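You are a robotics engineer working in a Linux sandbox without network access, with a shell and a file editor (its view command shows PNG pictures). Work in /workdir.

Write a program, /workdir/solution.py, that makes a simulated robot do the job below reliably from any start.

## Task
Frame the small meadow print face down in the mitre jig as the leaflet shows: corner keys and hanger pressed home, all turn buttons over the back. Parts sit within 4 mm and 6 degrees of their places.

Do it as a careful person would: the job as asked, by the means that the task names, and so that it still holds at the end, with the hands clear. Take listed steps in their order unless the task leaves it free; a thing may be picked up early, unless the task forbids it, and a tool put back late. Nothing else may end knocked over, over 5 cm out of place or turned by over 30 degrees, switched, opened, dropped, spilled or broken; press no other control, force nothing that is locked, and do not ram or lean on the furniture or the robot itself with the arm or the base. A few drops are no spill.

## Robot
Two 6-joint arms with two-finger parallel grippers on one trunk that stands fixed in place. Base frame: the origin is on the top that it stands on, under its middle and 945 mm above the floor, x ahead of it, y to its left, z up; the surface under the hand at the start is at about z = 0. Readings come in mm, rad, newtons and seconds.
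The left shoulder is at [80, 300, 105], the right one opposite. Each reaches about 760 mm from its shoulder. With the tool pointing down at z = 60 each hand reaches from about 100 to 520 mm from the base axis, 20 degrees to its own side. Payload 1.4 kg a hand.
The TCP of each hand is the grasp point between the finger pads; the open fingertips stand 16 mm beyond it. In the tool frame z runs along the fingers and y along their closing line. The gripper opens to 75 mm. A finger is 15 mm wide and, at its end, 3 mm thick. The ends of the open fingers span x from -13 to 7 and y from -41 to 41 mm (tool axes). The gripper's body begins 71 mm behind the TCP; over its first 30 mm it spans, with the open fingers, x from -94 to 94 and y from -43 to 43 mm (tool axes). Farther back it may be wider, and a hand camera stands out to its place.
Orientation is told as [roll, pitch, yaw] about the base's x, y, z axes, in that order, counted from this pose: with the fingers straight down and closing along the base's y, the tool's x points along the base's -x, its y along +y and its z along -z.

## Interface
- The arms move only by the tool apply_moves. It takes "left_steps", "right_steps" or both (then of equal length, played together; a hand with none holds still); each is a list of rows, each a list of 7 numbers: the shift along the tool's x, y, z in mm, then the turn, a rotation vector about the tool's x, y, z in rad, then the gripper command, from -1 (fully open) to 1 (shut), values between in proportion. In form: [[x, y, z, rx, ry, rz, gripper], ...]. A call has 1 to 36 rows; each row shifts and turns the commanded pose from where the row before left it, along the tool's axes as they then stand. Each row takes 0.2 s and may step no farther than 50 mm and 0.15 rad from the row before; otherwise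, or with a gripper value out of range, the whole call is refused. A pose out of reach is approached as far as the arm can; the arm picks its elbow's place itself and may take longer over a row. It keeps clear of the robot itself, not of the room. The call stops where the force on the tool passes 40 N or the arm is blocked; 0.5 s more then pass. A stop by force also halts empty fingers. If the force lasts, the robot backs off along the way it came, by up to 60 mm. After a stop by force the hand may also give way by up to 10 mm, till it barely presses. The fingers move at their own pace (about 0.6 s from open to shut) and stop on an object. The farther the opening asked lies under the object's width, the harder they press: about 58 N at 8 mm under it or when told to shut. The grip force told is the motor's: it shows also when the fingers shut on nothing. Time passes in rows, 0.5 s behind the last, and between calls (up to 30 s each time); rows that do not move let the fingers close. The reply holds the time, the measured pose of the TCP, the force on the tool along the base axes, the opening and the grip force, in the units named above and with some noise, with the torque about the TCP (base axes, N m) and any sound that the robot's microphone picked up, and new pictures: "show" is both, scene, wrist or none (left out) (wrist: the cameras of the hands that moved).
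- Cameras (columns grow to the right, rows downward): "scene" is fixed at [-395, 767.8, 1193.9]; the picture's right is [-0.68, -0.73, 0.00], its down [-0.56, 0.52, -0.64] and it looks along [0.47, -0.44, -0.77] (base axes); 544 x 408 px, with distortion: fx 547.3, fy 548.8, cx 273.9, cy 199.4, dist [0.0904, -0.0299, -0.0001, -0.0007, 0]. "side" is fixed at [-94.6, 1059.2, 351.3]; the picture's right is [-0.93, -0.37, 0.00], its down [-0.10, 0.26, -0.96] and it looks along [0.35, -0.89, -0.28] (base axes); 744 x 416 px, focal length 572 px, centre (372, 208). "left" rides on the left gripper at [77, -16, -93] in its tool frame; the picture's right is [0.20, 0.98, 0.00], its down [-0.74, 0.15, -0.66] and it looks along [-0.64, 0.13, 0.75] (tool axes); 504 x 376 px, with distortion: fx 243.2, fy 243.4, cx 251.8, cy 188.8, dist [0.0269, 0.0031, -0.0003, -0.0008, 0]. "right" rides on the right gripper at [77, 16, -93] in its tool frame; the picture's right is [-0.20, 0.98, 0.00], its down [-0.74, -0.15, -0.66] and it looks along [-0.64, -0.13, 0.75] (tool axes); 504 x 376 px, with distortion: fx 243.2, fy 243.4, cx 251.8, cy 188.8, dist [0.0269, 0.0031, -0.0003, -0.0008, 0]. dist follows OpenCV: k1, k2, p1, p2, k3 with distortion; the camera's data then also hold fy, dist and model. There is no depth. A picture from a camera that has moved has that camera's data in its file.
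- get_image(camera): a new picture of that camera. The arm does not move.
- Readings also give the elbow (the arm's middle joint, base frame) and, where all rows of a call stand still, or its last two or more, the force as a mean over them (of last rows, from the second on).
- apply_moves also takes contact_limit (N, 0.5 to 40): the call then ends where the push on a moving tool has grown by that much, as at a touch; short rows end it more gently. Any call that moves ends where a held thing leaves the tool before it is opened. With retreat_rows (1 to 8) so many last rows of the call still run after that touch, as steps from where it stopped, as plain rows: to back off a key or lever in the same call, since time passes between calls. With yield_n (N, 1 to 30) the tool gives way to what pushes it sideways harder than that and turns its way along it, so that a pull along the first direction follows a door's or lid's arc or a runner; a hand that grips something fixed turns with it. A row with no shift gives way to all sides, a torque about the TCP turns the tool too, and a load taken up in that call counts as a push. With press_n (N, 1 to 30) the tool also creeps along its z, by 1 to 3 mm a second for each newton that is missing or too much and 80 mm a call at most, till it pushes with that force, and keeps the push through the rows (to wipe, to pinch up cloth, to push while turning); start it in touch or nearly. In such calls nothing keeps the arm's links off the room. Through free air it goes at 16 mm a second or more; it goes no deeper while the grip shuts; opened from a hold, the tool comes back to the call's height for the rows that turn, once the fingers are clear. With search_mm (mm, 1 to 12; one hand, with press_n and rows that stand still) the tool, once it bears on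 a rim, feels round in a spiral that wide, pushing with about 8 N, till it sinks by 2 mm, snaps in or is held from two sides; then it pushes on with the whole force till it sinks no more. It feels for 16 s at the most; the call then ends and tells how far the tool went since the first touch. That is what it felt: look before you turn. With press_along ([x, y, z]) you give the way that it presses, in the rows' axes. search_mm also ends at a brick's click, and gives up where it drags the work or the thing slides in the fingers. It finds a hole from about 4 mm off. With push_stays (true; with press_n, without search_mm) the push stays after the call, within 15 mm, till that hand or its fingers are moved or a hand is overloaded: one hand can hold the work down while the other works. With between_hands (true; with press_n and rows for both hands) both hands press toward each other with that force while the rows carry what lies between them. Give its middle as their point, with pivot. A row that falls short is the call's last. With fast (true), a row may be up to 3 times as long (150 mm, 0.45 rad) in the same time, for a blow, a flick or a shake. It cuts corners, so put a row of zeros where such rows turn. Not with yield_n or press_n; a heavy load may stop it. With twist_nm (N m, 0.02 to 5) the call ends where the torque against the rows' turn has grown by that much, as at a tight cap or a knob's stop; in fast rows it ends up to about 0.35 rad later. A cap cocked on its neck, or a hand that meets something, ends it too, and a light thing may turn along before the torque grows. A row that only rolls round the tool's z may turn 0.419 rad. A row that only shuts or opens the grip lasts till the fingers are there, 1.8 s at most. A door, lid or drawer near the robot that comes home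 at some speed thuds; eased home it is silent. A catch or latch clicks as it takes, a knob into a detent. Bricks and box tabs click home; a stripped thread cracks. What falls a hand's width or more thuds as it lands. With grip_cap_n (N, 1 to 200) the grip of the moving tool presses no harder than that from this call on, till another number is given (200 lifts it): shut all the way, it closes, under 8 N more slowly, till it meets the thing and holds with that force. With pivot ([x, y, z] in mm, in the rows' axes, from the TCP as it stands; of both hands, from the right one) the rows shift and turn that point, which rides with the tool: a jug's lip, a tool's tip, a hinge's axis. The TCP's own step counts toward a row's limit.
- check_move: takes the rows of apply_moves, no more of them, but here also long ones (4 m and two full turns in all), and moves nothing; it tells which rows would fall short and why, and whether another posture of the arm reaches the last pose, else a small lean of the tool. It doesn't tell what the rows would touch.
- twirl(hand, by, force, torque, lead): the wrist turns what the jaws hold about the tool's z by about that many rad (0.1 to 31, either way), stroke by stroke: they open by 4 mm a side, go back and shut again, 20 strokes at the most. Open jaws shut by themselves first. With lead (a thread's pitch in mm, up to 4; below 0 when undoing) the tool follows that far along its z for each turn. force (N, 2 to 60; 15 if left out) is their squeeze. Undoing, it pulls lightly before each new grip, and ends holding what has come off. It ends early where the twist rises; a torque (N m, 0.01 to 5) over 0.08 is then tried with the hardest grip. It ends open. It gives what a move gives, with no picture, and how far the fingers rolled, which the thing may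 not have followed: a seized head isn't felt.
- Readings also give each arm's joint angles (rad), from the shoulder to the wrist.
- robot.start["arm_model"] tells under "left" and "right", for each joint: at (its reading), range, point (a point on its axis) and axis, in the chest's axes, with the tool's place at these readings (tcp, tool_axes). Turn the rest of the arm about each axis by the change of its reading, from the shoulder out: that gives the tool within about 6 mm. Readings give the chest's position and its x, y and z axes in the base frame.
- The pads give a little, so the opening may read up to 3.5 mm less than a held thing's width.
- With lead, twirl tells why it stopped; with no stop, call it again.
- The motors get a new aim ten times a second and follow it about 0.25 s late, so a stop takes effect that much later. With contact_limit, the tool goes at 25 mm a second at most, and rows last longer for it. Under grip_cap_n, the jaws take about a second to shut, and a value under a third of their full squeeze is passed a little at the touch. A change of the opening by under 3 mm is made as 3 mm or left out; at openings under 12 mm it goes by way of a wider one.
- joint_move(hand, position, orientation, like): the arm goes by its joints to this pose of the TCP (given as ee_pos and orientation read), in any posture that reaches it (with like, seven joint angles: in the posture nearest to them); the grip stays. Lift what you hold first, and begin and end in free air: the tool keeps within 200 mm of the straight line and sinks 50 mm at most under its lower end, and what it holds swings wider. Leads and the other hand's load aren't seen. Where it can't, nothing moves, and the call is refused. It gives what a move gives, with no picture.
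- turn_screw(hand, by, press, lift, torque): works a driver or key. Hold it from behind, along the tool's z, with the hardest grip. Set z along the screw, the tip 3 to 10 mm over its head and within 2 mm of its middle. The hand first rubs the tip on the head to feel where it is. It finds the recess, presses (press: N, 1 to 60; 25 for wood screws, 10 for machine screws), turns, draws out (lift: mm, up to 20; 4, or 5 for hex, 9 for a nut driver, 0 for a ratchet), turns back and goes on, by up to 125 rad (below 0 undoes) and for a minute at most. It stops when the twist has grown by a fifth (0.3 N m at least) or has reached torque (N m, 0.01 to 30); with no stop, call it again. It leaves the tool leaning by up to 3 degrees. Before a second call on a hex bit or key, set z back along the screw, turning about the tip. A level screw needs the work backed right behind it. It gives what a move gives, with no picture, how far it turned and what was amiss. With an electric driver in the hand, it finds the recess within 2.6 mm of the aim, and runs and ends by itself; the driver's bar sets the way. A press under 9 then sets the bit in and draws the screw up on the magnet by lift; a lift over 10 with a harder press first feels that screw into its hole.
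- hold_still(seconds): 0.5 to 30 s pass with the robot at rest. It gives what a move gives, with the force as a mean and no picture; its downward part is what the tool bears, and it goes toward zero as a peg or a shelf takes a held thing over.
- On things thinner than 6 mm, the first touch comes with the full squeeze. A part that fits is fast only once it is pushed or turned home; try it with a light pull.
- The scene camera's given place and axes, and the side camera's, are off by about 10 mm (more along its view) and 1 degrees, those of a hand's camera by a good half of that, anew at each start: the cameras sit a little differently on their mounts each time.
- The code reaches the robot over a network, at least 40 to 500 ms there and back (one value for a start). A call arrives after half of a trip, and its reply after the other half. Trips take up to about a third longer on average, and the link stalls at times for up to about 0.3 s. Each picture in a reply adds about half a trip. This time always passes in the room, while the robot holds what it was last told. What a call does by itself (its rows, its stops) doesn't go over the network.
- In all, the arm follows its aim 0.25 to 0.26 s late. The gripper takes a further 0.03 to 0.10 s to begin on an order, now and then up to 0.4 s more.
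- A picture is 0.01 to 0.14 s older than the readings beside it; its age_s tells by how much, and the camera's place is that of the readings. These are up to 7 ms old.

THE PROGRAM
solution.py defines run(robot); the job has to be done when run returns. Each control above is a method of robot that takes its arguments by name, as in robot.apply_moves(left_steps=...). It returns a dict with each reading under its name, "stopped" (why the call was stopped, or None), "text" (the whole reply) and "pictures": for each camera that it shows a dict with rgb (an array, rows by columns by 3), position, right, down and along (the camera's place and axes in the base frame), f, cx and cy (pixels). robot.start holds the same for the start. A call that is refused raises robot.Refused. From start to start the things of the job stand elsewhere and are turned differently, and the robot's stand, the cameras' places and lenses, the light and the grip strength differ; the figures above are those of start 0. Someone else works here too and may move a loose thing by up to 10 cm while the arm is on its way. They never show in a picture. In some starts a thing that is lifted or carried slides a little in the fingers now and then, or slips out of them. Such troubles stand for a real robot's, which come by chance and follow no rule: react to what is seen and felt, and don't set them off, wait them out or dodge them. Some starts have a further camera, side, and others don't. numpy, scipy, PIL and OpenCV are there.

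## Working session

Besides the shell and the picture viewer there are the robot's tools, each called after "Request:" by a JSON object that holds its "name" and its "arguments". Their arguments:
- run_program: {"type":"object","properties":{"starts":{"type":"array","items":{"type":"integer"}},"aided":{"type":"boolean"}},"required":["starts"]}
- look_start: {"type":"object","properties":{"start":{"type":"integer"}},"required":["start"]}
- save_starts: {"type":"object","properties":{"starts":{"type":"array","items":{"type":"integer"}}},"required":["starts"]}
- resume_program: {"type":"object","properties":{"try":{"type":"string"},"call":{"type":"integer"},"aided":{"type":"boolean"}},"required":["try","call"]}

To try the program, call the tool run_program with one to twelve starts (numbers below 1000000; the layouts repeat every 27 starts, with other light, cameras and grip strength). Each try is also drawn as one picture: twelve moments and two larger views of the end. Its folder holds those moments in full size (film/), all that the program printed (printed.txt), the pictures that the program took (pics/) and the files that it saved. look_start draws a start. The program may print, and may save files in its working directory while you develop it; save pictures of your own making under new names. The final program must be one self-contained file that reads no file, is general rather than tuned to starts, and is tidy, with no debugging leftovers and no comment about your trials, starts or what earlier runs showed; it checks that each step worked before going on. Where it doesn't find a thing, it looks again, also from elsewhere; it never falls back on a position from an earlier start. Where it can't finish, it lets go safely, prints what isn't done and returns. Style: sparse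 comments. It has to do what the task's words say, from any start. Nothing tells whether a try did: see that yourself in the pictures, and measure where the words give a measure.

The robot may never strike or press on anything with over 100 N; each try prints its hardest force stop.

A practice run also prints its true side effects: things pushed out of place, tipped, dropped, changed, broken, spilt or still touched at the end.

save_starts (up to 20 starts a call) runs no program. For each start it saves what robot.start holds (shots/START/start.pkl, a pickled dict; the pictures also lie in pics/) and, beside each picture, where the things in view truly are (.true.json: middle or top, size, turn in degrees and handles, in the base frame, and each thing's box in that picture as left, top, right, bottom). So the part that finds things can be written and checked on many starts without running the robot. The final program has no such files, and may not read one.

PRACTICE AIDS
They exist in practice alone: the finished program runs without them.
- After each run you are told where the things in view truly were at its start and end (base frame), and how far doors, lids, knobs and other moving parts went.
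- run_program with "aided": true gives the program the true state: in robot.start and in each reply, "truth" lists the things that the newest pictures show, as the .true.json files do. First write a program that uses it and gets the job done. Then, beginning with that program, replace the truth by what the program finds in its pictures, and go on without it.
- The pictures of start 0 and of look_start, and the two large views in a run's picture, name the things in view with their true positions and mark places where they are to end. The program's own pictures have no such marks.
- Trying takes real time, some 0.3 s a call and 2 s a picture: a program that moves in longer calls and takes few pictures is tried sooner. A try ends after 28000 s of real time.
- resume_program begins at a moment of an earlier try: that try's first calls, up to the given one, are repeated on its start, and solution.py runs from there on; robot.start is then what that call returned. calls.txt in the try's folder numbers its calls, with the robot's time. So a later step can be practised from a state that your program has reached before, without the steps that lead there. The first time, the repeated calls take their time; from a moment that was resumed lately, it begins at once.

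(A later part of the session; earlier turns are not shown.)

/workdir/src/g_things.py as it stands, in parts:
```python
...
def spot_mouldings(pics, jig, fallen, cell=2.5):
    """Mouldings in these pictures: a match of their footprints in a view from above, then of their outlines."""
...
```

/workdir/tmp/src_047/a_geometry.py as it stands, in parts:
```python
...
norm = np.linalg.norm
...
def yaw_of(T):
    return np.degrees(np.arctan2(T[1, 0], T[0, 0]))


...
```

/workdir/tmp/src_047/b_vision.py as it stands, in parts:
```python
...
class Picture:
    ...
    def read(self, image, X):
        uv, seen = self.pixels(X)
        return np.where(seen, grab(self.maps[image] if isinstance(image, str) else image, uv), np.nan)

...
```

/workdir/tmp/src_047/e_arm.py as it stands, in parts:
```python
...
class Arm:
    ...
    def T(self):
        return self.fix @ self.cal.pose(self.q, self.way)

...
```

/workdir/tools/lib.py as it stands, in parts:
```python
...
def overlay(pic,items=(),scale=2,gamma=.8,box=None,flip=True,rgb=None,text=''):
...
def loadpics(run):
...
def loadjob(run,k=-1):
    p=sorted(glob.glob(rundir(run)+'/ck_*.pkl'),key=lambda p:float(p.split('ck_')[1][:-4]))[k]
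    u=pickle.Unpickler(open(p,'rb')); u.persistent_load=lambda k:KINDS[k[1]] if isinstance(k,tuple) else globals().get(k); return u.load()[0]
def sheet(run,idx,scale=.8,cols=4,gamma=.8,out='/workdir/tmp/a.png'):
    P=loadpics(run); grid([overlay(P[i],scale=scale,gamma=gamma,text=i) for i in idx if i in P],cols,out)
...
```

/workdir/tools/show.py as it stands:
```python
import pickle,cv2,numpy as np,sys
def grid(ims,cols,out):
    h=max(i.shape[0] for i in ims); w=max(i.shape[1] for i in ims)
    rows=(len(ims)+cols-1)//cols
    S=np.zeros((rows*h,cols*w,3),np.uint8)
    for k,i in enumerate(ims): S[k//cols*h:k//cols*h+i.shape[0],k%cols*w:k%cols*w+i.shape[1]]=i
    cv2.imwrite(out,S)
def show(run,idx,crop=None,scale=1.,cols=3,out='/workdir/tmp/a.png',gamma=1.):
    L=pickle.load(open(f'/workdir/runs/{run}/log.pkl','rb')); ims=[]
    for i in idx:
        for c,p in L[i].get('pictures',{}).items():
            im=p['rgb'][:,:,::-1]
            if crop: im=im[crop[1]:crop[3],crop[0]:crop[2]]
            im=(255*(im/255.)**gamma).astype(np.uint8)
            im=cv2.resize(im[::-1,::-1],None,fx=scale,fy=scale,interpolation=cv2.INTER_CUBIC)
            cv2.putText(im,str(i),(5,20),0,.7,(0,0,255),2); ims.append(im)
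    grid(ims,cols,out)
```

```bash
cd /workdir && cat src/i_frame.py src/j_sheets.py
```

```text
# ---------------------------------------------------------------- the frame

class Joiner(Handler):
    """Lays the mouldings and keys their corners."""

    def lay_moulding(self, arm, goal):
        thing = arm.load
        for offset, across in ((0, -6, 28), 1.5), ((0, -6, 15), None), ((0, -.6, 14), 1.), ((0, 0, 9), .6):
            self.bear(arm, goal @ pose(offset), across, height=2, angle=.6, tries=5)
        tool = goal @ inv(arm.hold)
        for radius, height in (3, 8), (6, 2), (10, 4), (10, 7):
            arm.wiggle(shift(z=-5) @ tool, radius, 3, shift(z=height) @ tool)
            sunk = self.offset(arm, goal)[2] < .8
            if sunk:
                break
        self.let_go(arm, goal)
        self.stand_back(arm, thing)
        ends = [(x, 0, 0) for x in thing.kind.extent[:2]]
        return (abs(app(inv(goal) @ thing.T, ends) - ends) < ([3, 3, 5] if sunk else [2, 1.6, 2.3])).all()

    def enter(self, arm, goal, height, entered):
        """Lowers the load into a close fit that begins this high over the goal; gives the height at which it stays."""
        tool = goal @ inv(arm.hold)
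        arm.dip(shift(z=height - 1) @ tool, arm.hold[:3, 3], 4.5, 2.5)
        arm.move(shift(z=-3) @ tool, 4)
        if self.offset(arm, goal)[2] > entered:
            arm.wiggle(shift(z=-4) @ tool, 6, 5, shift(z=height) @ tool)
        return self.offset(arm, goal)[2]

    def insert(self, arm, goal, locate, height, entered, hover):
        """Sets the load into the fit that locate finds, trying beside it after a miss; gives its place."""
        for along, across in [(0, 0), (1.3, 0), (-1.3, 0), (0, 0), (0, 1.3), (0, -1.3)] + circle(2.6, n=6):
            self.bear(arm, shift(z=height + hover) @ goal, 1.5, height=2, angle=1, tries=4)
            pic = self.check_hold(arm)
            goal, ray = locate(arm, pic, goal), (arm.T @ arm.hold)[:3, 3] - pic.T[:3, 3]
            aim = pose(app(turn(z=np.degrees(np.arctan2(ray[1], ray[0]))), (along, across, 0))) @ goal
            stay = self.enter(arm, aim, height, entered)
            if self.snapped or stay < entered:
                return aim
            if stay > height:  # an early touch: the load hangs farther along the camera's ray than it seemed
                arm.hold = inv(arm.T) @ pose(ray / ray[2] * (height - 1 - stay) * .8) @ arm.T @ arm.hold
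            arm.lift(hover + 3)
        raise Failed(f'the {arm.load.kind.name} does not go in')

    def press_home(self, arm, top):
        """Pushes on a point with the shut fingertips till something snaps, unless the part stands too high to be in."""
        tool = pose(top + [0, 0, 4], arm.T[:3, :3]) @ shift(z=-TIP)
        arm.move(shift(z=14) @ tool)
        arm.fingers(0)
        arm.move(tool)
        say('tips', tw(inv(tool) @ arm.T), arm.force)
        if arm.T[2, 3] - tool[2, 3] < 6:
            arm.settle(tool, 1, 2, 2, tries=5)
            arm.push(30)
        arm.move(shift(z=14) @ tool)

    def find_slot(self, arm, pic, goal):
        corner = goal @ shift(z=-16)
        slot = Fit([pic], KEY_SLOT.among(corner, [(KEY, arm.T @ arm.hold)]), corner, [1, 1, .2, 0, 0, .7], (4, 3, 2, 2))
        say('slot', slot.share, slot.count, tw(inv(corner) @ slot.T))
        return lying(slot.T, goal[2, 3]) if slot.share > .5 else goal

    def press_key(self, arm, goal):
        thing = arm.load
        home = shift(z=-8) @ self.insert(arm, self.find_slot(arm, arm.picture, goal), self.find_slot, 6, 1.8, 8)
        top = app(home, (0, 0, 17))
        self.let_go(arm, home)
        for attempt in range(3):
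            if not self.snapped:
                if attempt or arm.T[2, 2] > -np.cos(rad(15)):
                    arm.lift(20)
                    arm = self.point_at(top)[0]
                with suppress(Short):
                    self.press_home(arm, top)
            if self.snapped:
                self.put(thing, home)
                arm.lift(20)
                return True
            self.stand_back(arm, thing)
            say('key', tw(inv(home) @ thing.T))
            x, y, z = app(inv(home), thing.T[:3, 3])
            if np.hypot(x, y) > 6 or z > 11:
                return False
            top = app(home, (x / 2, y / 2, 17))
        return z < 1.8

    def lay_mouldings(self):
        self.find_rack()
        self.fit_all([(name, self.jig @ slot) for name, slot in SIDES.values()], self.lay_moulding, self.jig[:3, 3] + [0, 330, 0])

    def set_keys(self):
        near = self.jig[:3, 3] + [-40, -300, 0]
        self.search({'key': 4, 'hanger': 1}, near)
        self.fit_all([('key', self.jig @ corner @ shift(z=16)) for corner in CORNERS], self.press_key, near)


# ---------------------------------------------------------------- the sheets

class Stacker(Joiner):
    """The right hand draws each sheet from the rack and passes it to the left, which lays it in like a lid."""

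    def pinch(self, thing, G):
        """Grips a sheet in the rack with the hand upright, since a leaning sheet wedges in its slot."""
        arm = self.right
        arm.gap = OPEN
        arm.travel(shift(z=50) @ thing.T @ G)
        starts = [thing.T @ shift(z=z) for z in (0, -4, 4)]
        fit = best_fit([self.look(arm)], self.scene(thing, thing.T), starts, [.5, .7, 2, .5, 1, .2], (8, 6, 4, 3, 2), .75)
        aside = (inv(thing.T @ G) @ fit.T @ G)[1, 3] * (fit.share > .55)
        say('racked', fit.share, fit.count, tw(inv(thing.T) @ fit.T), aside)
        goal = thing.T @ G @ shift(y=aside / 2)
        arm.gap = 28
        arm.move(shift(z=20) @ goal)
        arm.settle(shift(z=20) @ goal, 1.5, 3, 1.5, tries=4)
        arm.move(goal, 8)
        arm.settle(goal, 1, 1, .8, tries=5)
        if apart(arm.T, goal)[0] < 4:
            hold = inv(arm.T) @ thing.T
            arm.fingers(0)
            say('grip', arm.opening, tw(inv(goal) @ arm.T), arm.force)
            if self.pinches(arm, thing):
                return squared(hold, G)
        raise Lost(f'the {thing.kind.name} was missed')

    def draw(self, name):
        """Takes a sheet out of the rack."""
        arm, thing, failed = self.right, self.racked[name], Counter()
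        for _ in range(5):
            self.find_rack()
            costs = {}
            for (_, i), cost in self.grips(thing, thing.T, [(arm, i) for i in range(thing.kind.exact)]).items():
                q = arm.joints(shift(z=50) @ thing.T @ thing.kind.grasps[i][1])
                if margin(q) > .02 and arm.clearance(q, OPEN, other=False) > 1:
                    costs[i] = cost + .15 / min(margin(q), .3) + 3 * failed[i]
            if not costs:
                raise Failed(f'the {name} is out of reach')
            i = min(costs, key=costs.get)
            say('draw', name, i, list(costs))
            try:
                arm.load, arm.hold = thing, self.pinch(thing, thing.kind.grasps[i][1])
                del self.racked[name], self.obstacles[thing]
                arm.move(shift(z=35) @ arm.T, 8)
                say('drawn', arm.force)
                return arm.move(self.clear_of_rack(thing) @ inv(arm.hold), 15)
            except Failed as trouble:
                if arm.load and not isinstance(trouble, Slipped):
                    raise
                say('TROUBLE', trouble)
                arm.load, self.racked[name] = None, thing
                failed[i] += 1
                arm.fingers(28)
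                arm.lift(40)
        raise Failed(f'the {name} could not be taken')

    def clear_of_rack(self, thing):
        """The nearest pose in a drawn sheet's own plane at which it is clear of the others."""
        arm, rack = self.right, [box(self.rack, -89, 89, -95, 95, 0, 133)]
        middle = self.rack @ pose(app(inv(self.rack), thing.T[:3, 3]))
        for back, up, pitch in sorted(itertools.product(range(0, 241, 40), (50, 100, 155, 185), (0, 12, 24, 36)), key=sum):
            T = middle @ shift(-back, 0, up) @ turn(y=-pitch) @ inv(middle) @ thing.T
            if box_gaps(moved(T, thing.kind.balls), rack).min() > 12 and \
                    min(map(margin, arm.line(T @ inv(arm.hold)))) > .02 and arm.room(T @ inv(arm.hold)) > 12:
                return T
        return shift(z=15) @ arm.T @ arm.hold

    def pinches(self, arm, thing):
        return .4 < arm.opening < thing.kind.width + 1.5

    def meetings(self, G):
        """Poses of the right hand's sheet at which the left can take it by the grasp G, the best first."""
        giver, taker, options = self.right, self.left, []
        for _ in range(600):
            x, y, z, yaw, pitch, roll = self.random.uniform((280, -150, 200, -80, 0, 25), (380, 100, 280, -20, 40, 60))
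            S = flat(x, y, z, yaw) @ turn(roll, pitch) @ pose(R=in_rack('back')[:3, :3])
            qs = [arm.joints(T @ shift(z=back)) for arm, T in ((giver, S @ inv(giver.hold)), (taker, S @ G)) for back in (0, -50)]
            if min(map(margin, qs)) > .15:
                room = min(*(arm.clearance(q, 30, other=False) for arm, q in zip((giver, giver, taker, taker), qs)),
                           ball_gap(giver.balls(qs[0], loaded=False), taker.balls(qs[2], 30)))
                options.append((min(room, 45) + 30 * min(min(map(margin, qs)), .35) - abs(y - self.jig[1, 3]) / 100, S))
        say('handover', sorted(round(o[0], 1) for o in options)[-3:])
        return [S for _, S in sorted(options, key=lambda option: -option[0])]

    def hand_over(self, G):
        giver, taker = self.right, self.left
        thing = giver.load
        for S in self.meetings(G)[:4]:
            try:
                giver.travel(S @ inv(giver.hold))
                goal = giver.T @ giver.hold @ G
                taker.gap = 30
                taker.travel(goal @ shift(z=-50))
                taker.move(goal, 10)
                taker.settle(goal, 1, 1, 1, tries=5)
                hold = inv(taker.T) @ giver.T @ giver.hold
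                taker.fingers(0)
                say('taken', taker.opening, giver.opening, tw(inv(goal) @ taker.T), taker.force, giver.force)
                if self.pinches(taker, thing):
                    break
                G = G @ shift(z=8)
            except Slipped:
                raise
            except Failed as trouble:
                say('TROUBLE', trouble)
            taker.fingers(30)
            if taker.clearance(taker.q) < 15:
                taker.move(taker.T @ shift(z=-50))
            taker.park()
        else:
            raise Failed(f'the {thing.kind.name} was not handed over')
        giver.fingers(30)
        giver.load, taker.load, taker.hold = None, thing, squared(hold, G)
        giver.move(giver.T @ shift(z=-45))

    def hinged(self, level, angle, gap=0., height=0.):
        """Pose of a sheet that leans with its right edge on this level, so far from the rebate's wall."""
        return self.jig @ shift(0, gap - 90.5, level + height) @ turn(x=angle) @ shift(y=SHEET[1])

    def measure_sheet(self, pic):
        """Learns from the right hand's picture how the sheet sits in the left hand; tells whether it was seen."""
        arm = self.left
        if not self.pinches(arm, arm.load):
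            raise Slipped(f'the {arm.load.kind.name} slipped out')
        T = arm.T @ arm.hold
        starts = [T @ shift(x, y) for y in (0, -4, 4) for x in (0, -4, 4)]
        fit = best_fit([pic], self.scene(arm.load, T), starts, [3, 3, 1.5, .7, .7, 1], (8, 6, 4, 3, 2), .92)
        if fit.share < .85:
            pads = T @ shift(*app(inv(arm.hold), (0, 0, TIP - 6))[:2])
            starts = [pads @ turn(z=a) @ shift(x, y) @ inv(pads) @ T for a in (0, -4, 4, -8, 8) for x in (0, -8, 8) for y in (0, -9, 9, 18)]
            slid = best_fit([pic], self.scene(arm.load, T), starts, [6, 6, 2, 1, 1, 4], (16, 11, 7, 5, 3, 2), .88)
            fit = slid if slid.share > fit.share + .06 else fit
        say('sheet', fit.share, fit.count, tw(inv(T) @ fit.T))
        if fit.share > .5:
            arm.hold = inv(arm.T) @ fit.T
        return fit.share > .5

    def lower_edge(self, level):
        """Sets the sheet's right edge down inside the rebate."""
        arm, corners = self.left, [(x, -SHEET[1], 0) for x in (-SHEET[0], SHEET[0])]
        arm.travel(self.hinged(DEPTH, 22, 8, 24) @ inv(arm.hold))
        self.measure_sheet(self.right.view(app(self.jig, (0, -50, 40)), 205, 95, 10))
        for _ in range(5):
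            arm.move(self.hinged(DEPTH, 20, 6, 7) @ inv(arm.hold), 8)
            self.measure_sheet(self.look(self.right))
            for z, gap, height in (DEPTH + 3, 6, 2), (DEPTH - 3, 5.5, 1.2), ((DEPTH - 3 + level) / 2, 3.5, 2), (level, 3, 2):
                arm.settle(self.hinged(z, 20, gap) @ inv(arm.hold), .7, height, .7, app(arm.hold, np.mean(corners, 0)), 4)
                say('settled', app(inv(self.jig) @ arm.T @ arm.hold, corners).ravel())
            seen = self.measure_sheet(self.look(self.right))
            x, y, z = app(inv(self.jig) @ arm.T @ arm.hold, corners).T
            say('edge', x, y, z, arm.force)
            if seen and abs(x.mean()) < 1.5 and z.max() < max(level + 2, DEPTH - 4) and (level > LIP or y.max() < -85.3):
                return y.mean() + 90.5
        raise Failed(f'the {arm.load.kind.name} does not enter the frame')

    def slide_off(self, level, distance):
        """Opens, slides the sheet this far to the wall, lowers it on the steepening lower finger and draws that away."""
        arm, gap = self.left, 30.
        G, rest = inv(arm.hold), shift(0, SHEET[1], arm.load.kind.width / 2 - gap / 2)
        bite = SHEET[1] - app(G, (0, 0, TIP))[1] + 2
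        arm.fingers(gap)
        arm.load = None
        first, poses = (inv(self.jig) @ self.hinged(level, 20) @ rest)[2, 3], []
        for t in np.linspace(0, 1, 16)[1:]:
            z = first + ramp(t, .2, 1) * (DEPTH + 5 + bite * np.sin(rad(50)) - first)
            y = np.sqrt((2 * SHEET[1]) ** 2 - (z - level) ** 2) - 93.5 + (distance + 3) * ramp(t, .2, 0)
            poses.append(self.jig @ shift(0, y, z) @ turn(x=20 + 30 * ramp(t, .2, 1)) @ inv(rest) @ G)
        arm.follow([arm.joints(T) for T in poses])
        say('ramp', bite, tw(inv(poses[-1]) @ arm.T), app(inv(self.jig) @ arm.T, [(0, 15, 16), (0, -15, 16)]).ravel())
        arm.move(shift(y=bite * .65 + 15) @ poses[-1], 4)
        arm.move(shift(0, 55, 50) @ poses[-1])

    def post(self, pic, others=()):
        """Fit of the post on the back, taken to lie flush in the frame."""
        starts = [self.jig @ shift(POST_AT + x, y, DEPTH) for x in (0, 5, -5) for y in (0, 5, -5)]
        fit = best_fit([pic], POST.among(starts[0], others), starts, [5, 5, 0, 0, 0, 0], (8, 5, 3, 2))
        say('post', fit.share, fit.count, tw(inv(starts[0]) @ fit.T))
        return fit.T if fit.share > .6 else None

    def lies_flat(self, name, pic):
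        """A sheet that is in leaves the rebate's edges bare; the back, as brown as they, is judged by its post."""
        if name == 'back':
            T = self.post(pic)
            return T is not None and abs(app(inv(self.jig) @ T, (-POST_AT, 1.5, 0))[:2]).max() < 3
        edges = [(x, 90.5, 21) for x in range(-56, 57, 8)] + [(x, y, DEPTH) for x in (-66.2, 66.2) for y in range(-80, 81, 10)]
        bare = pic.read('solid', app(self.jig, edges))
        say('bare', (bare < .15).sum(), (bare >= .15).sum(), np.sort(bare)[:6])
        return (bare < .15).sum() < 5 and (bare >= .15).sum() > 20

    def rub(self, name, radius):
        """Drags a sheet by its left end to the right and round, with the shut fingertips, so that it drops off the rim."""
        arm, tool = self.point_at(app(self.jig, (0, 76, DEPTH + THICKNESS[name])))
        arm.move(shift(z=-9) @ tool, 8)
        dragged = pose(-radius * self.jig[:3, 1] - 9 * UP) @ tool
        arm.move(dragged, 3)
        say('dragged', tw(inv(tool) @ arm.T), arm.force)
        arm.wiggle(shift(z=-2) @ blend(shift(z=-9) @ tool, dragged, .4), radius)
        say('rubbed', tw(inv(tool) @ arm.T), arm.force)
        arm.move(shift(z=40) @ tool)

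    def shove(self):
        """Pushes a sheet off the left rim by its edge, with the shut fingertips, beside the turn button."""
        arm = self.left
        path = [self.jig @ grasp(15, y, DEPTH + z, 0, 0) for y, z in ((152, 3), (110, 2.5), (101, -1.5), (91.3, -1.5))]
        arm.gap = OPEN
        arm.travel(shift(z=50) @ path[-1])
        self.look(arm)
        arm.fingers(0)
        arm.move(shift(z=40) @ path[0])
        arm.move(path[0])
        for T in path:
            arm.move(T, 4)
            arm.settle(T, 1.2, 2 if T is path[-1] else 1.2, 2, tries=3)
            say('shove', app(inv(self.jig) @ arm.T, (0, 0, TIP)), arm.force)
        arm.move(shift(0, 6, 6) @ path[-1])
        arm.move(shift(0, 6, 45) @ path[-1])

    def seat(self, name):
        pic = self.look(self.right)
        for radius, heading in (0, 80), (10, 60), (14, 95), (0, 80), (20, 60), (14, 95):
            if self.lies_flat(name, pic):
                return
            if radius:
                self.rub(name, radius)
            else:
                self.shove()
            pic = self.right.view(app(self.jig, (0, 0, DEPTH)), 220, heading, 10, 25)
        if not self.lies_flat(name, pic):
            raise Failed(f'the {name} does not lie flat in the frame')

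    def lay_sheet(self, name, level):
        self.draw(name)
        self.hand_over(edge_grasp(name, 24, SHEET[1], -82))
        checkpoint(self, 'handed ' + name)
        self.lay_in(name, level)

    def lay_in(self, name, level):
        thing = self.left.load
        self.slide_off(level, self.lower_edge(level))
        self.put(thing, self.jig @ shift(z=level))
        thing.placed = True
        self.seat(name)
        self.floor = level + THICKNESS[name]

    def lay_sheets(self):
        level = LIP
        for name, thickness in THICKNESS.items():
            if name in self.racked:
                self.lay_sheet(name, level)
            elif self.left.load and self.left.load.kind.name == name: self.lay_in(name, level)  # DEV
            level += thickness
```

```bash
cd /workdir && cat src/k_finish.py; grep -n -E "TROUBLE|plan|ridge|rolled|refit|REFUSED|ODD" runs/048_start118/log.txt | cut -c1-170 | head -90
```

```text
# ---------------------------------------------------------------- buttons and hanger

class Framer(Stacker):
    """Closes the back and mounts the hanger."""

    def find_button(self, pic, pivot, expected):
        """A button's pivot and its angle from the moulding, or None if the picture does not show it."""
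        starts = [pivot @ turn(z=a) for a in sorted(range(0, 111, 15), key=lambda a: abs(a - expected))]
        fit = best_fit([pic], BUTTON, starts, [1, 1, .3, 0, 0, 12], (5, 3, 2, 2))
        say('button', fit.share, fit.count, tw(inv(pivot) @ fit.T))
        if fit.share > .6 and fit.count > 15:
            angle = yaw_of(inv(pivot) @ fit.T)
            return fit.T @ turn(z=-angle), angle

    def sweep(self, pivot, angle):
        """The arm and the grip on a button's tab that turn it farthest towards square, with the angle reached."""
        options, angles = [], np.linspace(angle, 90, 13)
        for arm, heading, pitch in itertools.product(self.arms, (0, 180), (0, 12, -12, 25)):
            G = grasp(14, 0, 4, heading, pitch)
            spare = np.minimum.accumulate([min(margin(arm.joints(shift(z=z) @ pivot @ turn(z=a) @ G)) for z in (0, 35)) for a in angles])
            n = (spare > .05).sum()
            if n > 3:
                options.append((n - abs(pitch) / 20 + min(spare[n - 1], .3), arm, G, angles[n - 1]))
        if not options:
            raise Failed('a turn button is out of reach')
        return max(options, key=lambda option: option[0])[1:]

    def swing(self, arm, pivot, G, angle, end):
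        """Grips a button's tab and takes it round; gives the angle that it should have now."""
        tool = pivot @ turn(z=angle) @ G
        arm.gap = 16
        with suppress(Short):
            arm.move(shift(z=13) @ tool)
            arm.settle(shift(z=13) @ tool, 1.5, 3, 1.5, tries=3)
            arm.move(tool, 5)
            arm.settle(tool, 1, 1, 1.5, tries=4)
            arm.fingers(0)
            say('tab', arm.name, arm.opening, angle, end, tw(inv(tool) @ arm.T), arm.force)
            if 1 < arm.opening < 5:
                arm.follow([arm.joints(pivot @ turn(z=a) @ G) for a in np.linspace(angle, end, int(abs(end - angle) / 5) + 2)], False)
                arm.settle(pivot @ turn(z=end) @ G, 2, 2, 1.2, tries=3)
                say('turned', arm.opening, tw(inv(pivot @ turn(z=end) @ G) @ arm.T), arm.force)
                angle = end
        arm.fingers(16)
        arm.move(shift(z=32) @ pivot @ turn(z=angle) @ G)
        return angle

    def turn_button(self, pivot, angle):
        for _ in range(7):
            arm, G, end = self.sweep(pivot, angle)
            arm.gap = OPEN
            arm.travel(shift(z=32) @ pivot @ turn(z=angle) @ G)
            found = self.find_button(self.look(arm), pivot, angle) or self.find_button(arm.view(pivot[:3, 3], 150), pivot, angle)
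            if found:
                at, angle = found
                if abs(angle - 90) < 4:
                    return
                distance, twisted = apart(arm.T, shift(z=32) @ pivot @ turn(z=angle) @ G)
                if distance < 12 and twisted < 9:
                    angle = self.swing(arm, at, G, angle, end)
        raise Failed('a turn button could not be turned')

    def turn_buttons(self, expected=0.):
        for side, (name, slot) in SIDES.items():
            for x in PIVOTS[name]:
                pivot = self.jig @ slot @ shift(x, 2, DEPTH)
                self.turn_button(pivot, expected)
                self.obstacles[f'{side} button {x}'] = box(pivot, -5, 5, -5, 22, 0, 14)

    def find_post(self, arm, pic, goal):
        T = self.post(pic, [(HANGER, arm.T @ arm.hold)])
        return goal if T is None else pose(T[:3, 3], goal[:3, :3])

    def press_hanger(self, arm, goal):
        thing = arm.load
        goal = self.insert(arm, self.find_post(arm, arm.picture, goal), self.find_post, 5.5, 2.5, 24)
        arm.push(18)
        self.let_go(arm, goal)
        self.stand_back(arm, thing)
        say('hanger', self.snapped, tw(inv(goal) @ thing.T))
        askew = abs(yaw_of(inv(self.jig) @ thing.T))
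        if not self.snapped and askew < 3 and apart(goal, thing.T)[0] < 6:
            top = app(goal, (0, 0, 9))
            arm = self.point_at(top)[0]
            self.press_home(arm, top)
            self.stand_back(arm, thing)
            say('hanger', self.snapped, tw(inv(goal) @ thing.T))
        return self.snapped

    def mount_hanger(self):
        self.fit_all([('hanger', self.jig @ shift(POST_AT, 0, DEPTH))], self.press_hanger, self.jig[:3, 3] + [-40, -300, 0])
        if any(thing.placed and abs(yaw_of(inv(self.jig) @ thing.T)) > 6 for thing in self.named('hanger')):
            raise Failed('the hanger sits askew')
        self.turn_buttons(90.)

    def withdraw(self, arm):
        """Sets down whatever the hand still holds and takes the hand away."""
        for _ in range(2):
            with suppress(Failed):
                if arm.load:
                    drop = next(d for d in range(0, 900, 3) if arm.room(shift(z=-d) @ arm.T, skip=('low', 'unseen')) < 0)
                    arm.move(shift(z=-drop) @ arm.T)
                    arm.fingers(arm.load.kind.width + 20)
                    arm.load = None
                if arm.clearance(arm.q, other=False) < 5:
                    arm.move(arm.T @ shift(z=-45))
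            arm.park()


def run(robot):
    job = Framer(robot)
    steps = {'finding the jig': job.calibrate, 'mouldings': job.lay_mouldings, 'corner keys': job.set_keys,
             'sheets': job.lay_sheets, 'turn buttons': job.turn_buttons, 'hanger': job.mount_hanger}
    try:
        for name in list(steps):
            steps[name]()
            del steps[name]
        print('The print is framed.')
    except Exception as trouble:
        print(f'Stopped: {trouble}. Not done: {", ".join(steps)}.')
    for arm in job.arms:
        try:
            job.withdraw(arm)
        except Exception as trouble:
            print(f'The {arm.name} hand could not be taken away: {trouble}.')
4:[76 p21] plan short [385.41 427.99   0.  ] 2.16 left 0 [300.3   15.77  12.  ] 0.18 True
5:[79 p22] refit 0.82 167 [ 0.47 -0.5  -0.03 -0.02  0.02 -0.25]
16:[113 p25] refit 0.83 300 [-0.32 -0.73  0.35 -0.46  0.13  0.01]
18:[113 p25] plan long [298.76 357.64   0.  ] 3.17 left 0 [373.99 115.49  12.  ] 90.18 True
20:[116 p26] refit 0.93 241 [-0.3   0.5  -0.34 -0.    0.05  0.12]
31:[145 p29] refit 0.87 391 [-0.65 -0.18  0.58 -0.51  0.68 -0.12]
33:[145 p29] plan long [462.96 615.09   0.  ] 15.05 left 16 [299.87 153.27  17.1 ] 75.18 False
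34:[148 p30] refit 0.92 292 [-2.86  1.22  0.48 -0.16 -0.11 -0.2 ]
40:[164 p31] plan long [299.98 153.2   17.1 ] 2.0 left 0 [225.99 115.04  12.  ] -89.82 True
42:[167 p32] refit 0.9 233 [ 1.98  0.91 -1.02 -0.08 -0.03 -0.18]
44:[176 p32] ODD apply_moves {} {'stopped': 'stopped in row 6 (left hand): the held thing left the tool; the commanded pose is now the measured one', 'stopped in row 6 (l
45:[176 p32] TROUBLE something slipped out of the left hand
49:[187 p35] refit 0.75 120 [-0.74  0.33  0.68 -0.19  0.04  0.01]
50:[191 p35] ridge [-0.3   0.18  2.17  0.2  -0.21 -0.09] [ 2.8 -2.1  0.8]
51:[192 p35] rolled [ 31.41 -10.71  -2.29   0.45  -0.3   -0.22] [ 4.3 -1.1  1.4]
55:[203 p38] refit 0.28 56 [-12.37   2.69   3.67  -0.12  -0.17   5.97]
57:[210 p40] refit 0.9 170 [-1.24  0.03  0.34  0.08  0.45  1.15]
58:[212 p40] ridge [-0.51 -0.    1.35  0.02 -0.3  -0.13] [ 3.6 -2.3  2. ]
59:[213 p40] rolled [ 30.48 -10.24   7.56   0.    -0.34  -0.01] [ 3.6 -1.2 -0.2]
64:[232 p45] refit 0.78 115 [ 0.01 -0.28  0.61 -0.01  0.03  0.15]
65:[237 p45] ridge [-1.66 -0.11 -6.38 -0.02 -0.51  0.07] [ 4.3 -2.6 10.2]
66:[238 p45] rolled [11.07 -8.54 -7.46 -0.6  -6.   -0.07] [ 5.  -1.9  7.2]
69:[246 p47] refit 0.92 171 [-0.44 -0.69  0.13  0.12  0.38  0.8 ]
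70:[249 p47] ridge [-0.67 -0.67  0.97  0.01 -0.29  0.15] [ 3.9 -2.7  3.3]
71:[250 p47] rolled [ 31.99 -10.72   6.03  -0.05  -0.57  -0.01] [ 4.5 -2.6  1.4]
74:[258 p49] refit 0.4 39 [-6.84 -5.33  1.6   0.09 -0.39  7.64]
77:[265 p51] refit 0.73 101 [ 2.29 -5.1  -1.08 -0.03  0.01  0.8 ]
78:[267 p51] ridge [ 1.26  0.2   5.62 -0.1   0.05  0.02] [2.2 0.  1.2]
79:[268 p51] rolled [ 30.58 -15.11  -1.73   0.23   0.12  -0.2 ] [ 2.8 -1.3  0.6]
81:[273 p52] refit 0.38 98 [-0.01  0.55 -0.08  0.01 -0.02  1.33]
84:[284 p54] refit 0.92 176 [ 0.68 -2.14 -0.25 -0.12  0.02  1.23]
85:[288 p54] ridge [-0.95  0.35  0.69 -0.07 -0.27  0.09] [-0.7 -0.2  3.5]
86:[289 p54] rolled [ 30.99 -10.83  -3.81   0.17  -1.    -0.09] [ 3.9 -1.4  0. ]
89:[301 p57] refit 0.91 174 [-0.27  0.23  0.02 -0.09  0.29  0.68]
90:[304 p57] ridge [-1.3  -0.51  0.88  0.02 -0.21  0.04] [ 0.5 -1.7  3.2]
91:[305 p57] rolled [32.75 -9.31  5.8  -0.04 -0.46  0.1 ] [ 3.7 -1.3  1.5]
96:[345 p69] refit 0.32 61 [6.59 0.37 0.12 0.03 0.15 0.05]
102:[373 p77] refit 0.92 177 [-0.65  0.17 -0.2   0.14  0.15  0.46]
103:[376 p77] ridge [-0.37 -0.24  0.82  0.01 -0.22 -0.03] [ 1.9 -1.7  3.2]
104:[377 p77] rolled [32.18 -9.89  3.6   0.01 -0.75 -0.2 ] [ 3.4 -1.   1.1]
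125:    arm, tool = self.point_at(ridge(thing.T))
154:    arm, tool = self.point_at(ridge(thing.T))
```

```bash
cd /workdir && rm -f tmp/a.png && python -c "
exec(open('tools/lib.py').read())
sheet('048_start118',[32,33,34,35,36,37,39,40,41,44,45,47],scale=.8,cols=4)
" && sed -n 44,125p runs/048_start118/log.txt | cut -c1-160
```

```text
[176 p32] ODD apply_moves {} {'stopped': 'stopped in row 6 (left hand): the held thing left the tool; the commanded pose is now the measured one', 'stopped in r
[176 p32] TROUBLE something slipped out of the left hand
[180 p33] anchor 0.78 279 [ 1.03  0.09  0.12  0.03 -0.04  0.02]
[183 p34] anchor 0.82 314 [ 0.16 -0.97  0.01  0.01 -0.    0.04]
[186 p35] anchor 0.94 228 [ 0.34 -0.11  0.16 -0.04  0.01  0.06]
[187 p35] refit 0.75 120 [-0.74  0.33  0.68 -0.19  0.04  0.01]
[191 p35] ridge [-0.3   0.18  2.17  0.2  -0.21 -0.09] [ 2.8 -2.1  0.8]
[192 p35] rolled [ 31.41 -10.71  -2.29   0.45  -0.3   -0.22] [ 4.3 -1.1  1.4]
[196 p36] anchor 0.71 289 [-0.41 -0.02 -0.34  0.06  0.06  0.07]
[199 p37] anchor 0.87 373 [ 0.59 -0.53 -0.63 -0.04 -0.04 -0.1 ]
[202 p38] anchor 0.68 60 [ 0.26 -0.09  0.02  0.01  0.   -0.02]
[203 p38] refit 0.28 56 [-12.37   2.69   3.67  -0.12  -0.17   5.97]
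[209 p40] anchor 0.96 282 [ 0.07 -1.68 -0.4  -0.01  0.02 -0.12]
[210 p40] refit 0.9 170 [-1.24  0.03  0.34  0.08  0.45  1.15]
[212 p40] ridge [-0.51 -0.    1.35  0.02 -0.3  -0.13] [ 3.6 -2.3  2. ]
[213 p40] rolled [ 30.48 -10.24   7.56   0.    -0.34  -0.01] [ 3.6 -1.2 -0.2]
[217 p41] anchor 0.75 311 [ 0.93 -0.03 -0.16 -0.03  0.03  0.03]
[220 p42] anchor 0.79 312 [-1.08 -0.34 -0.27 -0.01 -0.01 -0.08]
[227 p44] anchor 0.8 348 [ 0.68  0.1  -0.15  0.03  0.01 -0.05]
[231 p45] anchor 0.74 287 [ 0.38 -0.48 -0.49  0.01  0.03 -0.01]
[232 p45] refit 0.78 115 [ 0.01 -0.28  0.61 -0.01  0.03  0.15]
[237 p45] ridge [-1.66 -0.11 -6.38 -0.02 -0.51  0.07] [ 4.3 -2.6 10.2]
[238 p45] rolled [11.07 -8.54 -7.46 -0.6  -6.   -0.07] [ 5.  -1.9  7.2]
[242 p46] anchor 0.8 282 [ 0.37  0.13 -0.23  0.04  0.04 -0.03]
[245 p47] anchor 0.97 283 [ 0.37 -0.85 -0.63  0.01  0.01 -0.16]
[246 p47] refit 0.92 171 [-0.44 -0.69  0.13  0.12  0.38  0.8 ]
[249 p47] ridge [-0.67 -0.67  0.97  0.01 -0.29  0.15] [ 3.9 -2.7  3.3]
[250 p47] rolled [ 31.99 -10.72   6.03  -0.05  -0.57  -0.01] [ 4.5 -2.6  1.4]
[254 p48] anchor 0.72 356 [ 0.36 -0.05 -0.26  0.02  0.03  0.03]
[257 p49] anchor 0.38 117 [-0.14 -0.52  0.2  -0.02  0.01  0.03]
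[258 p49] refit 0.4 39 [-6.84 -5.33  1.6   0.09 -0.39  7.64]
[261 p50] anchor 0.73 297 [ 0.11  0.24 -0.48  0.04  0.04  0.01]
[264 p51] anchor 0.56 77 [-0.31 -0.23 -0.1  -0.01  0.01 -0.02]
[265 p51] refit 0.73 101 [ 2.29 -5.1  -1.08 -0.03  0.01  0.8 ]
[267 p51] ridge [ 1.26  0.2   5.62 -0.1   0.05  0.02] [2.2 0.  1.2]
[268 p51] rolled [ 30.58 -15.11  -1.73   0.23   0.12  -0.2 ] [ 2.8 -1.3  0.6]
[272 p52] anchor 0.83 251 [ 0.06 -0.47 -0.32 -0.05  0.06 -0.03]
[273 p52] refit 0.38 98 [-0.01  0.55 -0.08  0.01 -0.02  1.33]
[278 p53] anchor 0.77 224 [ 0.45  0.08  0.11 -0.02  0.   -0.08]
[283 p54] anchor 0.97 254 [ 0.02 -0.63  0.1  -0.08  0.06 -0.  ]
[284 p54] refit 0.92 176 [ 0.68 -2.14 -0.25 -0.12  0.02  1.23]
[288 p54] ridge [-0.95  0.35  0.69 -0.07 -0.27  0.09] [-0.7 -0.2  3.5]
[289 p54] rolled [ 30.99 -10.83  -3.81   0.17  -1.    -0.09] [ 3.9 -1.4  0. ]
[293 p55] anchor 0.71 248 [ 0.51 -0.44 -0.38 -0.03  0.01 -0.05]
[300 p57] anchor 0.97 286 [ 0.97 -0.86 -0.44 -0.03  0.03 -0.04]
[301 p57] refit 0.91 174 [-0.27  0.23  0.02 -0.09  0.29  0.68]
[304 p57] ridge [-1.3  -0.51  0.88  0.02 -0.21  0.04] [ 0.5 -1.7  3.2]
[305 p57] rolled [32.75 -9.31  5.8  -0.04 -0.46  0.1 ] [ 3.7 -1.3  1.5]
[309 p58] anchor 0.71 247 [ 0.15  0.25  0.06 -0.01  0.03 -0.04]
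[315 p60] anchor 0.67 212 [ 0.26 -0.34  0.26 -0.   -0.    0.07]
[341 p68] anchor 0.76 234 [-0.12  0.31 -0.45  0.02 -0.   -0.06]
[344 p69] anchor 0.82 258 [-0.14 -0.76 -0.51  0.03 -0.   -0.15]
[345 p69] refit 0.32 61 [6.59 0.37 0.12 0.03 0.15 0.05]
[348 p70] anchor 0.73 324 [ 0.38  0.3  -0.1   0.02  0.03 -0.04]
[351 p71] anchor 0.74 337 [ 0.34 -0.81  0.02  0.01 -0.06  0.02]
[355 p72] anchor 0.8 305 [-0.23 -0.36 -0.28  0.01  0.01  0.03]
[367 p76] anchor 0.78 312 [ 0.41 -1.04 -0.91 -0.1  -0.03  0.01]
[372 p77] anchor 0.96 280 [ 0.1  -0.34 -0.13 -0.02  0.03 -0.01]
[373 p77] refit 0.92 177 [-0.65  0.17 -0.2   0.14  0.15  0.46]
[376 p77] ridge [-0.37 -0.24  0.82  0.01 -0.22 -0.03] [ 1.9 -1.7  3.2]
[377 p77] rolled [32.18 -9.89  3.6   0.01 -0.75 -0.2 ] [ 3.4 -1.   1.1]
[381 p78] anchor 0.77 317 [ 0.75 -0.45 -0.43  0.01  0.03 -0.02]
[388 p80] anchor 0.72 189 [-1.22 -0.38 -1.   -0.06  0.02  0.01]
[397 p83] anchor 0.79 434 [ 0.39 -0.48  0.1   0.03 -0.01  0.01]
[418 p90] anchor 0.84 272 [ 0.02 -0.98 -0.07  0.01  0.02  0.07]
[427 p93] anchor 0.79 124 [-0.6   0.27 -0.42 -0.04  0.03  0.05]
[430 p94] anchor 0.97 135 [ 0.6  -0.77  0.23 -0.02 -0.    0.01]
[435 p95] anchor 0.89 41 [ 0.04 -0.39  0.19 -0.01  0.01  0.02]
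[458 p102] anchor 0.44 107 [-0.42 -0.44 -0.06 -0.    0.02 -0.04]
[458 p102] leaving
[458 p102] Traceback (most recent call last):
  File "solution.py", line 2268, in body
    getattr(job, name)(); job.done.append(name); checkpoint(job, name)
    ~~~~~~~~~~~~~~~~~~^^
  File "solution.py", line 1811, in lay_mouldings
    self.fit_all([(name, self.jig @ slot) for name, slot in SIDES.values()], self.lay_moulding, self.jig[:3, 3] + [0, 330, 0])
    ~~~~~~~~~~~~^^^^^^^^^^^^^^^^^^^^^^^^^^^^^^^^^^^^^^^^^^^^^^^^^^^^^^^^^^^^^^^^^^^^^^^^^^^^^^^^^^^^^^^^^^^^^^^^^^^^^^^^^^^^^^
  File "solution.py", line 1674, in fit_all
    self.roll_over(tipped)
    ~~~~~~~~~~~~~~^^^^^^^^
  File "solution.py", line 1604, in roll_over
    arm, tool = self.point_at(ridge(thing.T))
```

View /workdir/tmp/a.png

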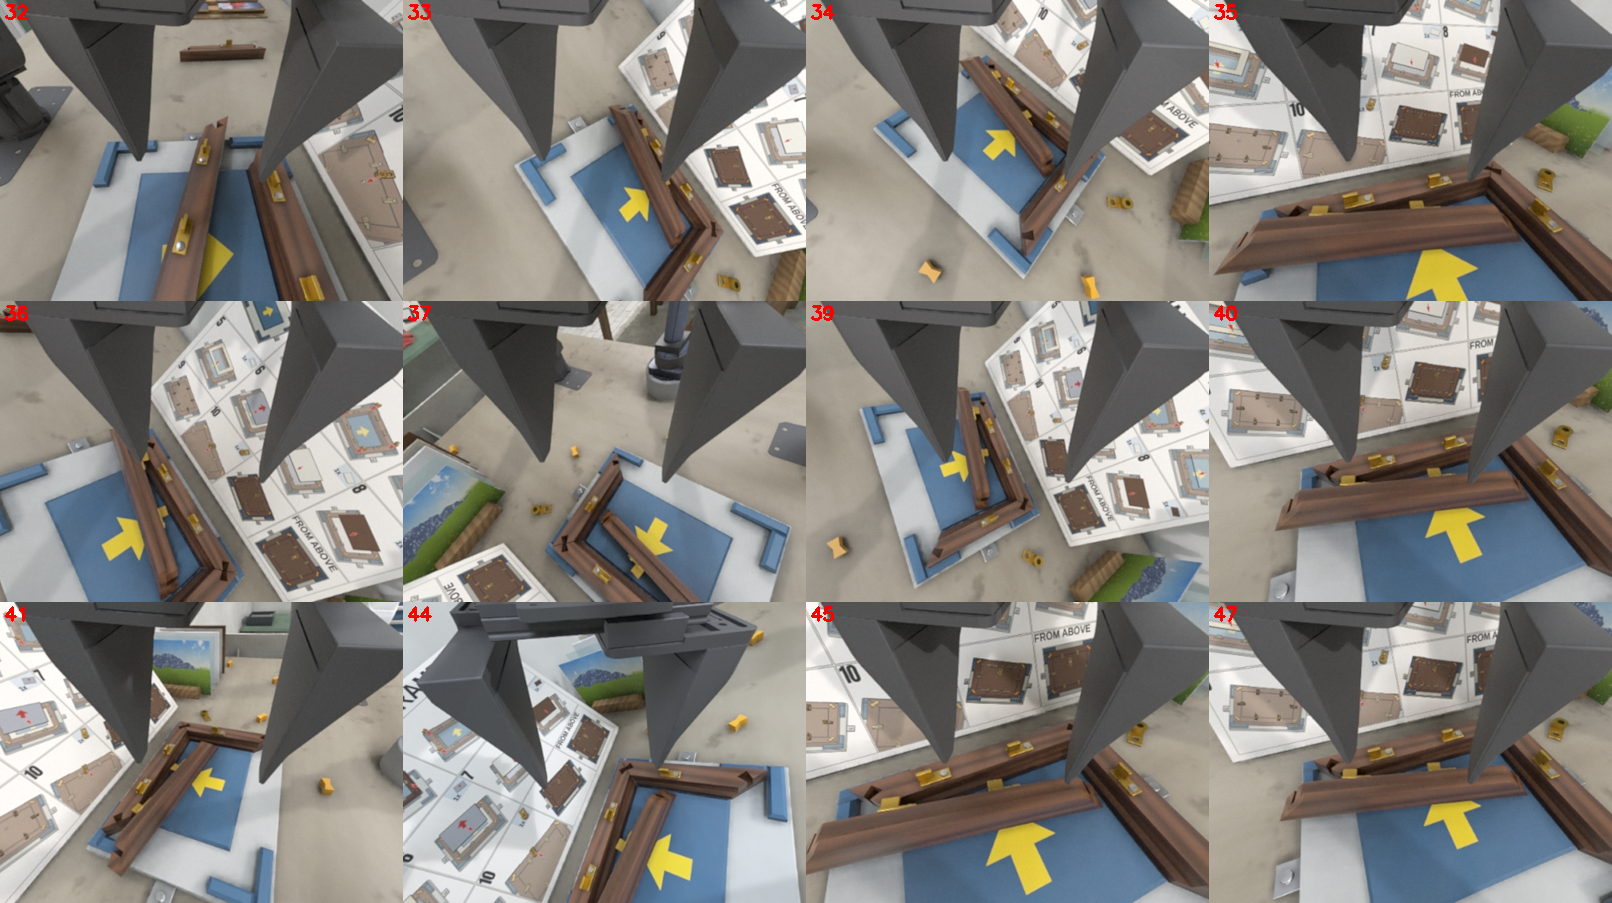

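```bash
cd /workdir && ls runs/048_start118 && cat dev/full.py && cat > tmp/t118.py <<'E'
exec(open('tools/lib.py').read())
job=loadjob('048_start118',-1); P=loadpics('048_start118')
print([ (t.kind.name,t.placed,t.T[:3,3]) for t in job.things])
ims=[]
for idx in ([33,34],[36,37],[39],[41,42,44],[46],[48],[53],[55]):
    pics=[P[i] for i in idx]
    f=spot_mouldings(pics,job.jig,True)
    for t in f:
        if abs(t.T[2,2])<.9 or norm(t.T[:2,3]-[330,146])<40:
            R=t.T[:3,:3]; print(idx,t.kind.name,t.T[:3,3],'yaw',round(yaw_of(t.T),1),'roll',round(np.degrees(np.arctan2(R[2,1],R[2,2])),1),'pitch',round(np.degrees(np.arcsin(R[2,0])),1),round(t.score,1))
            ims.append(overlay(pics[-1],[(t.kind.shape,t.T)],scale=2,box=(t.T[:3,3],110),text=idx[-1]))
grid(ims,4,'tmp/a.png')
E
rm -f tmp/a.png; python tmp/t118.py
```

```text
calls.txt
ck_137.4.pkl
film
film.png
log.txt
pics
pics.pkl
printed.txt
solution.py
def body(job):
    _S['most'] = _S['pics'] + 200
    steps = ['calibrate', 'lay_mouldings', 'set_keys', 'lay_sheets', 'turn_buttons', 'mount_hanger']
    job.done = getattr(job, 'done', [])
    try:
        for name in steps:
            if name in job.done: continue
            getattr(job, name)(); job.done.append(name); checkpoint(job, name)
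        print('DONE')
    finally:
        say('leaving'); say(traceback.format_exc())
        for arm in job.arms: job.withdraw(arm)
def run(robot): dev_run(robot, Framer, body)
[]
[33, 34] short [302.18  23.24  21.97] yaw -179.6 roll -107.6 pitch -1.4 9.0
[33, 34] long [318.36 122.22  40.08] yaw 80.7 roll 86.1 pitch 7.5 6.2
[36, 37] short [298.55  11.71  37.95] yaw -175.3 roll 150.4 pitch -10.0 7.9
[36, 37] short [ 473.21 -149.66   12.06] yaw -5.4 roll 92.5 pitch -6.1 4.8
[36, 37] long [383.88  32.69  44.21] yaw 92.1 roll -117.4 pitch 3.7 7.6
[39] long [318.87 150.71  34.46] yaw 78.4 roll 88.8 pitch -0.0 8.5
[41, 42, 44] short [ 465.85 -149.16   15.79] yaw 175.5 roll -117.6 pitch 3.6 6.1
[46] long [316.49 149.87  34.63] yaw 77.2 roll 88.0 pitch 0.4 10.6
[48] long [374.39 116.36  44.08] yaw -92.5 roll 150.8 pitch 5.0 6.5
[53] long [317.58 147.82  36.46] yaw 78.5 roll 90.2 pitch 0.3 7.6
[53] long [364.16 108.09  27.59] yaw -89.8 roll -108.8 pitch -0.1 6.7
```

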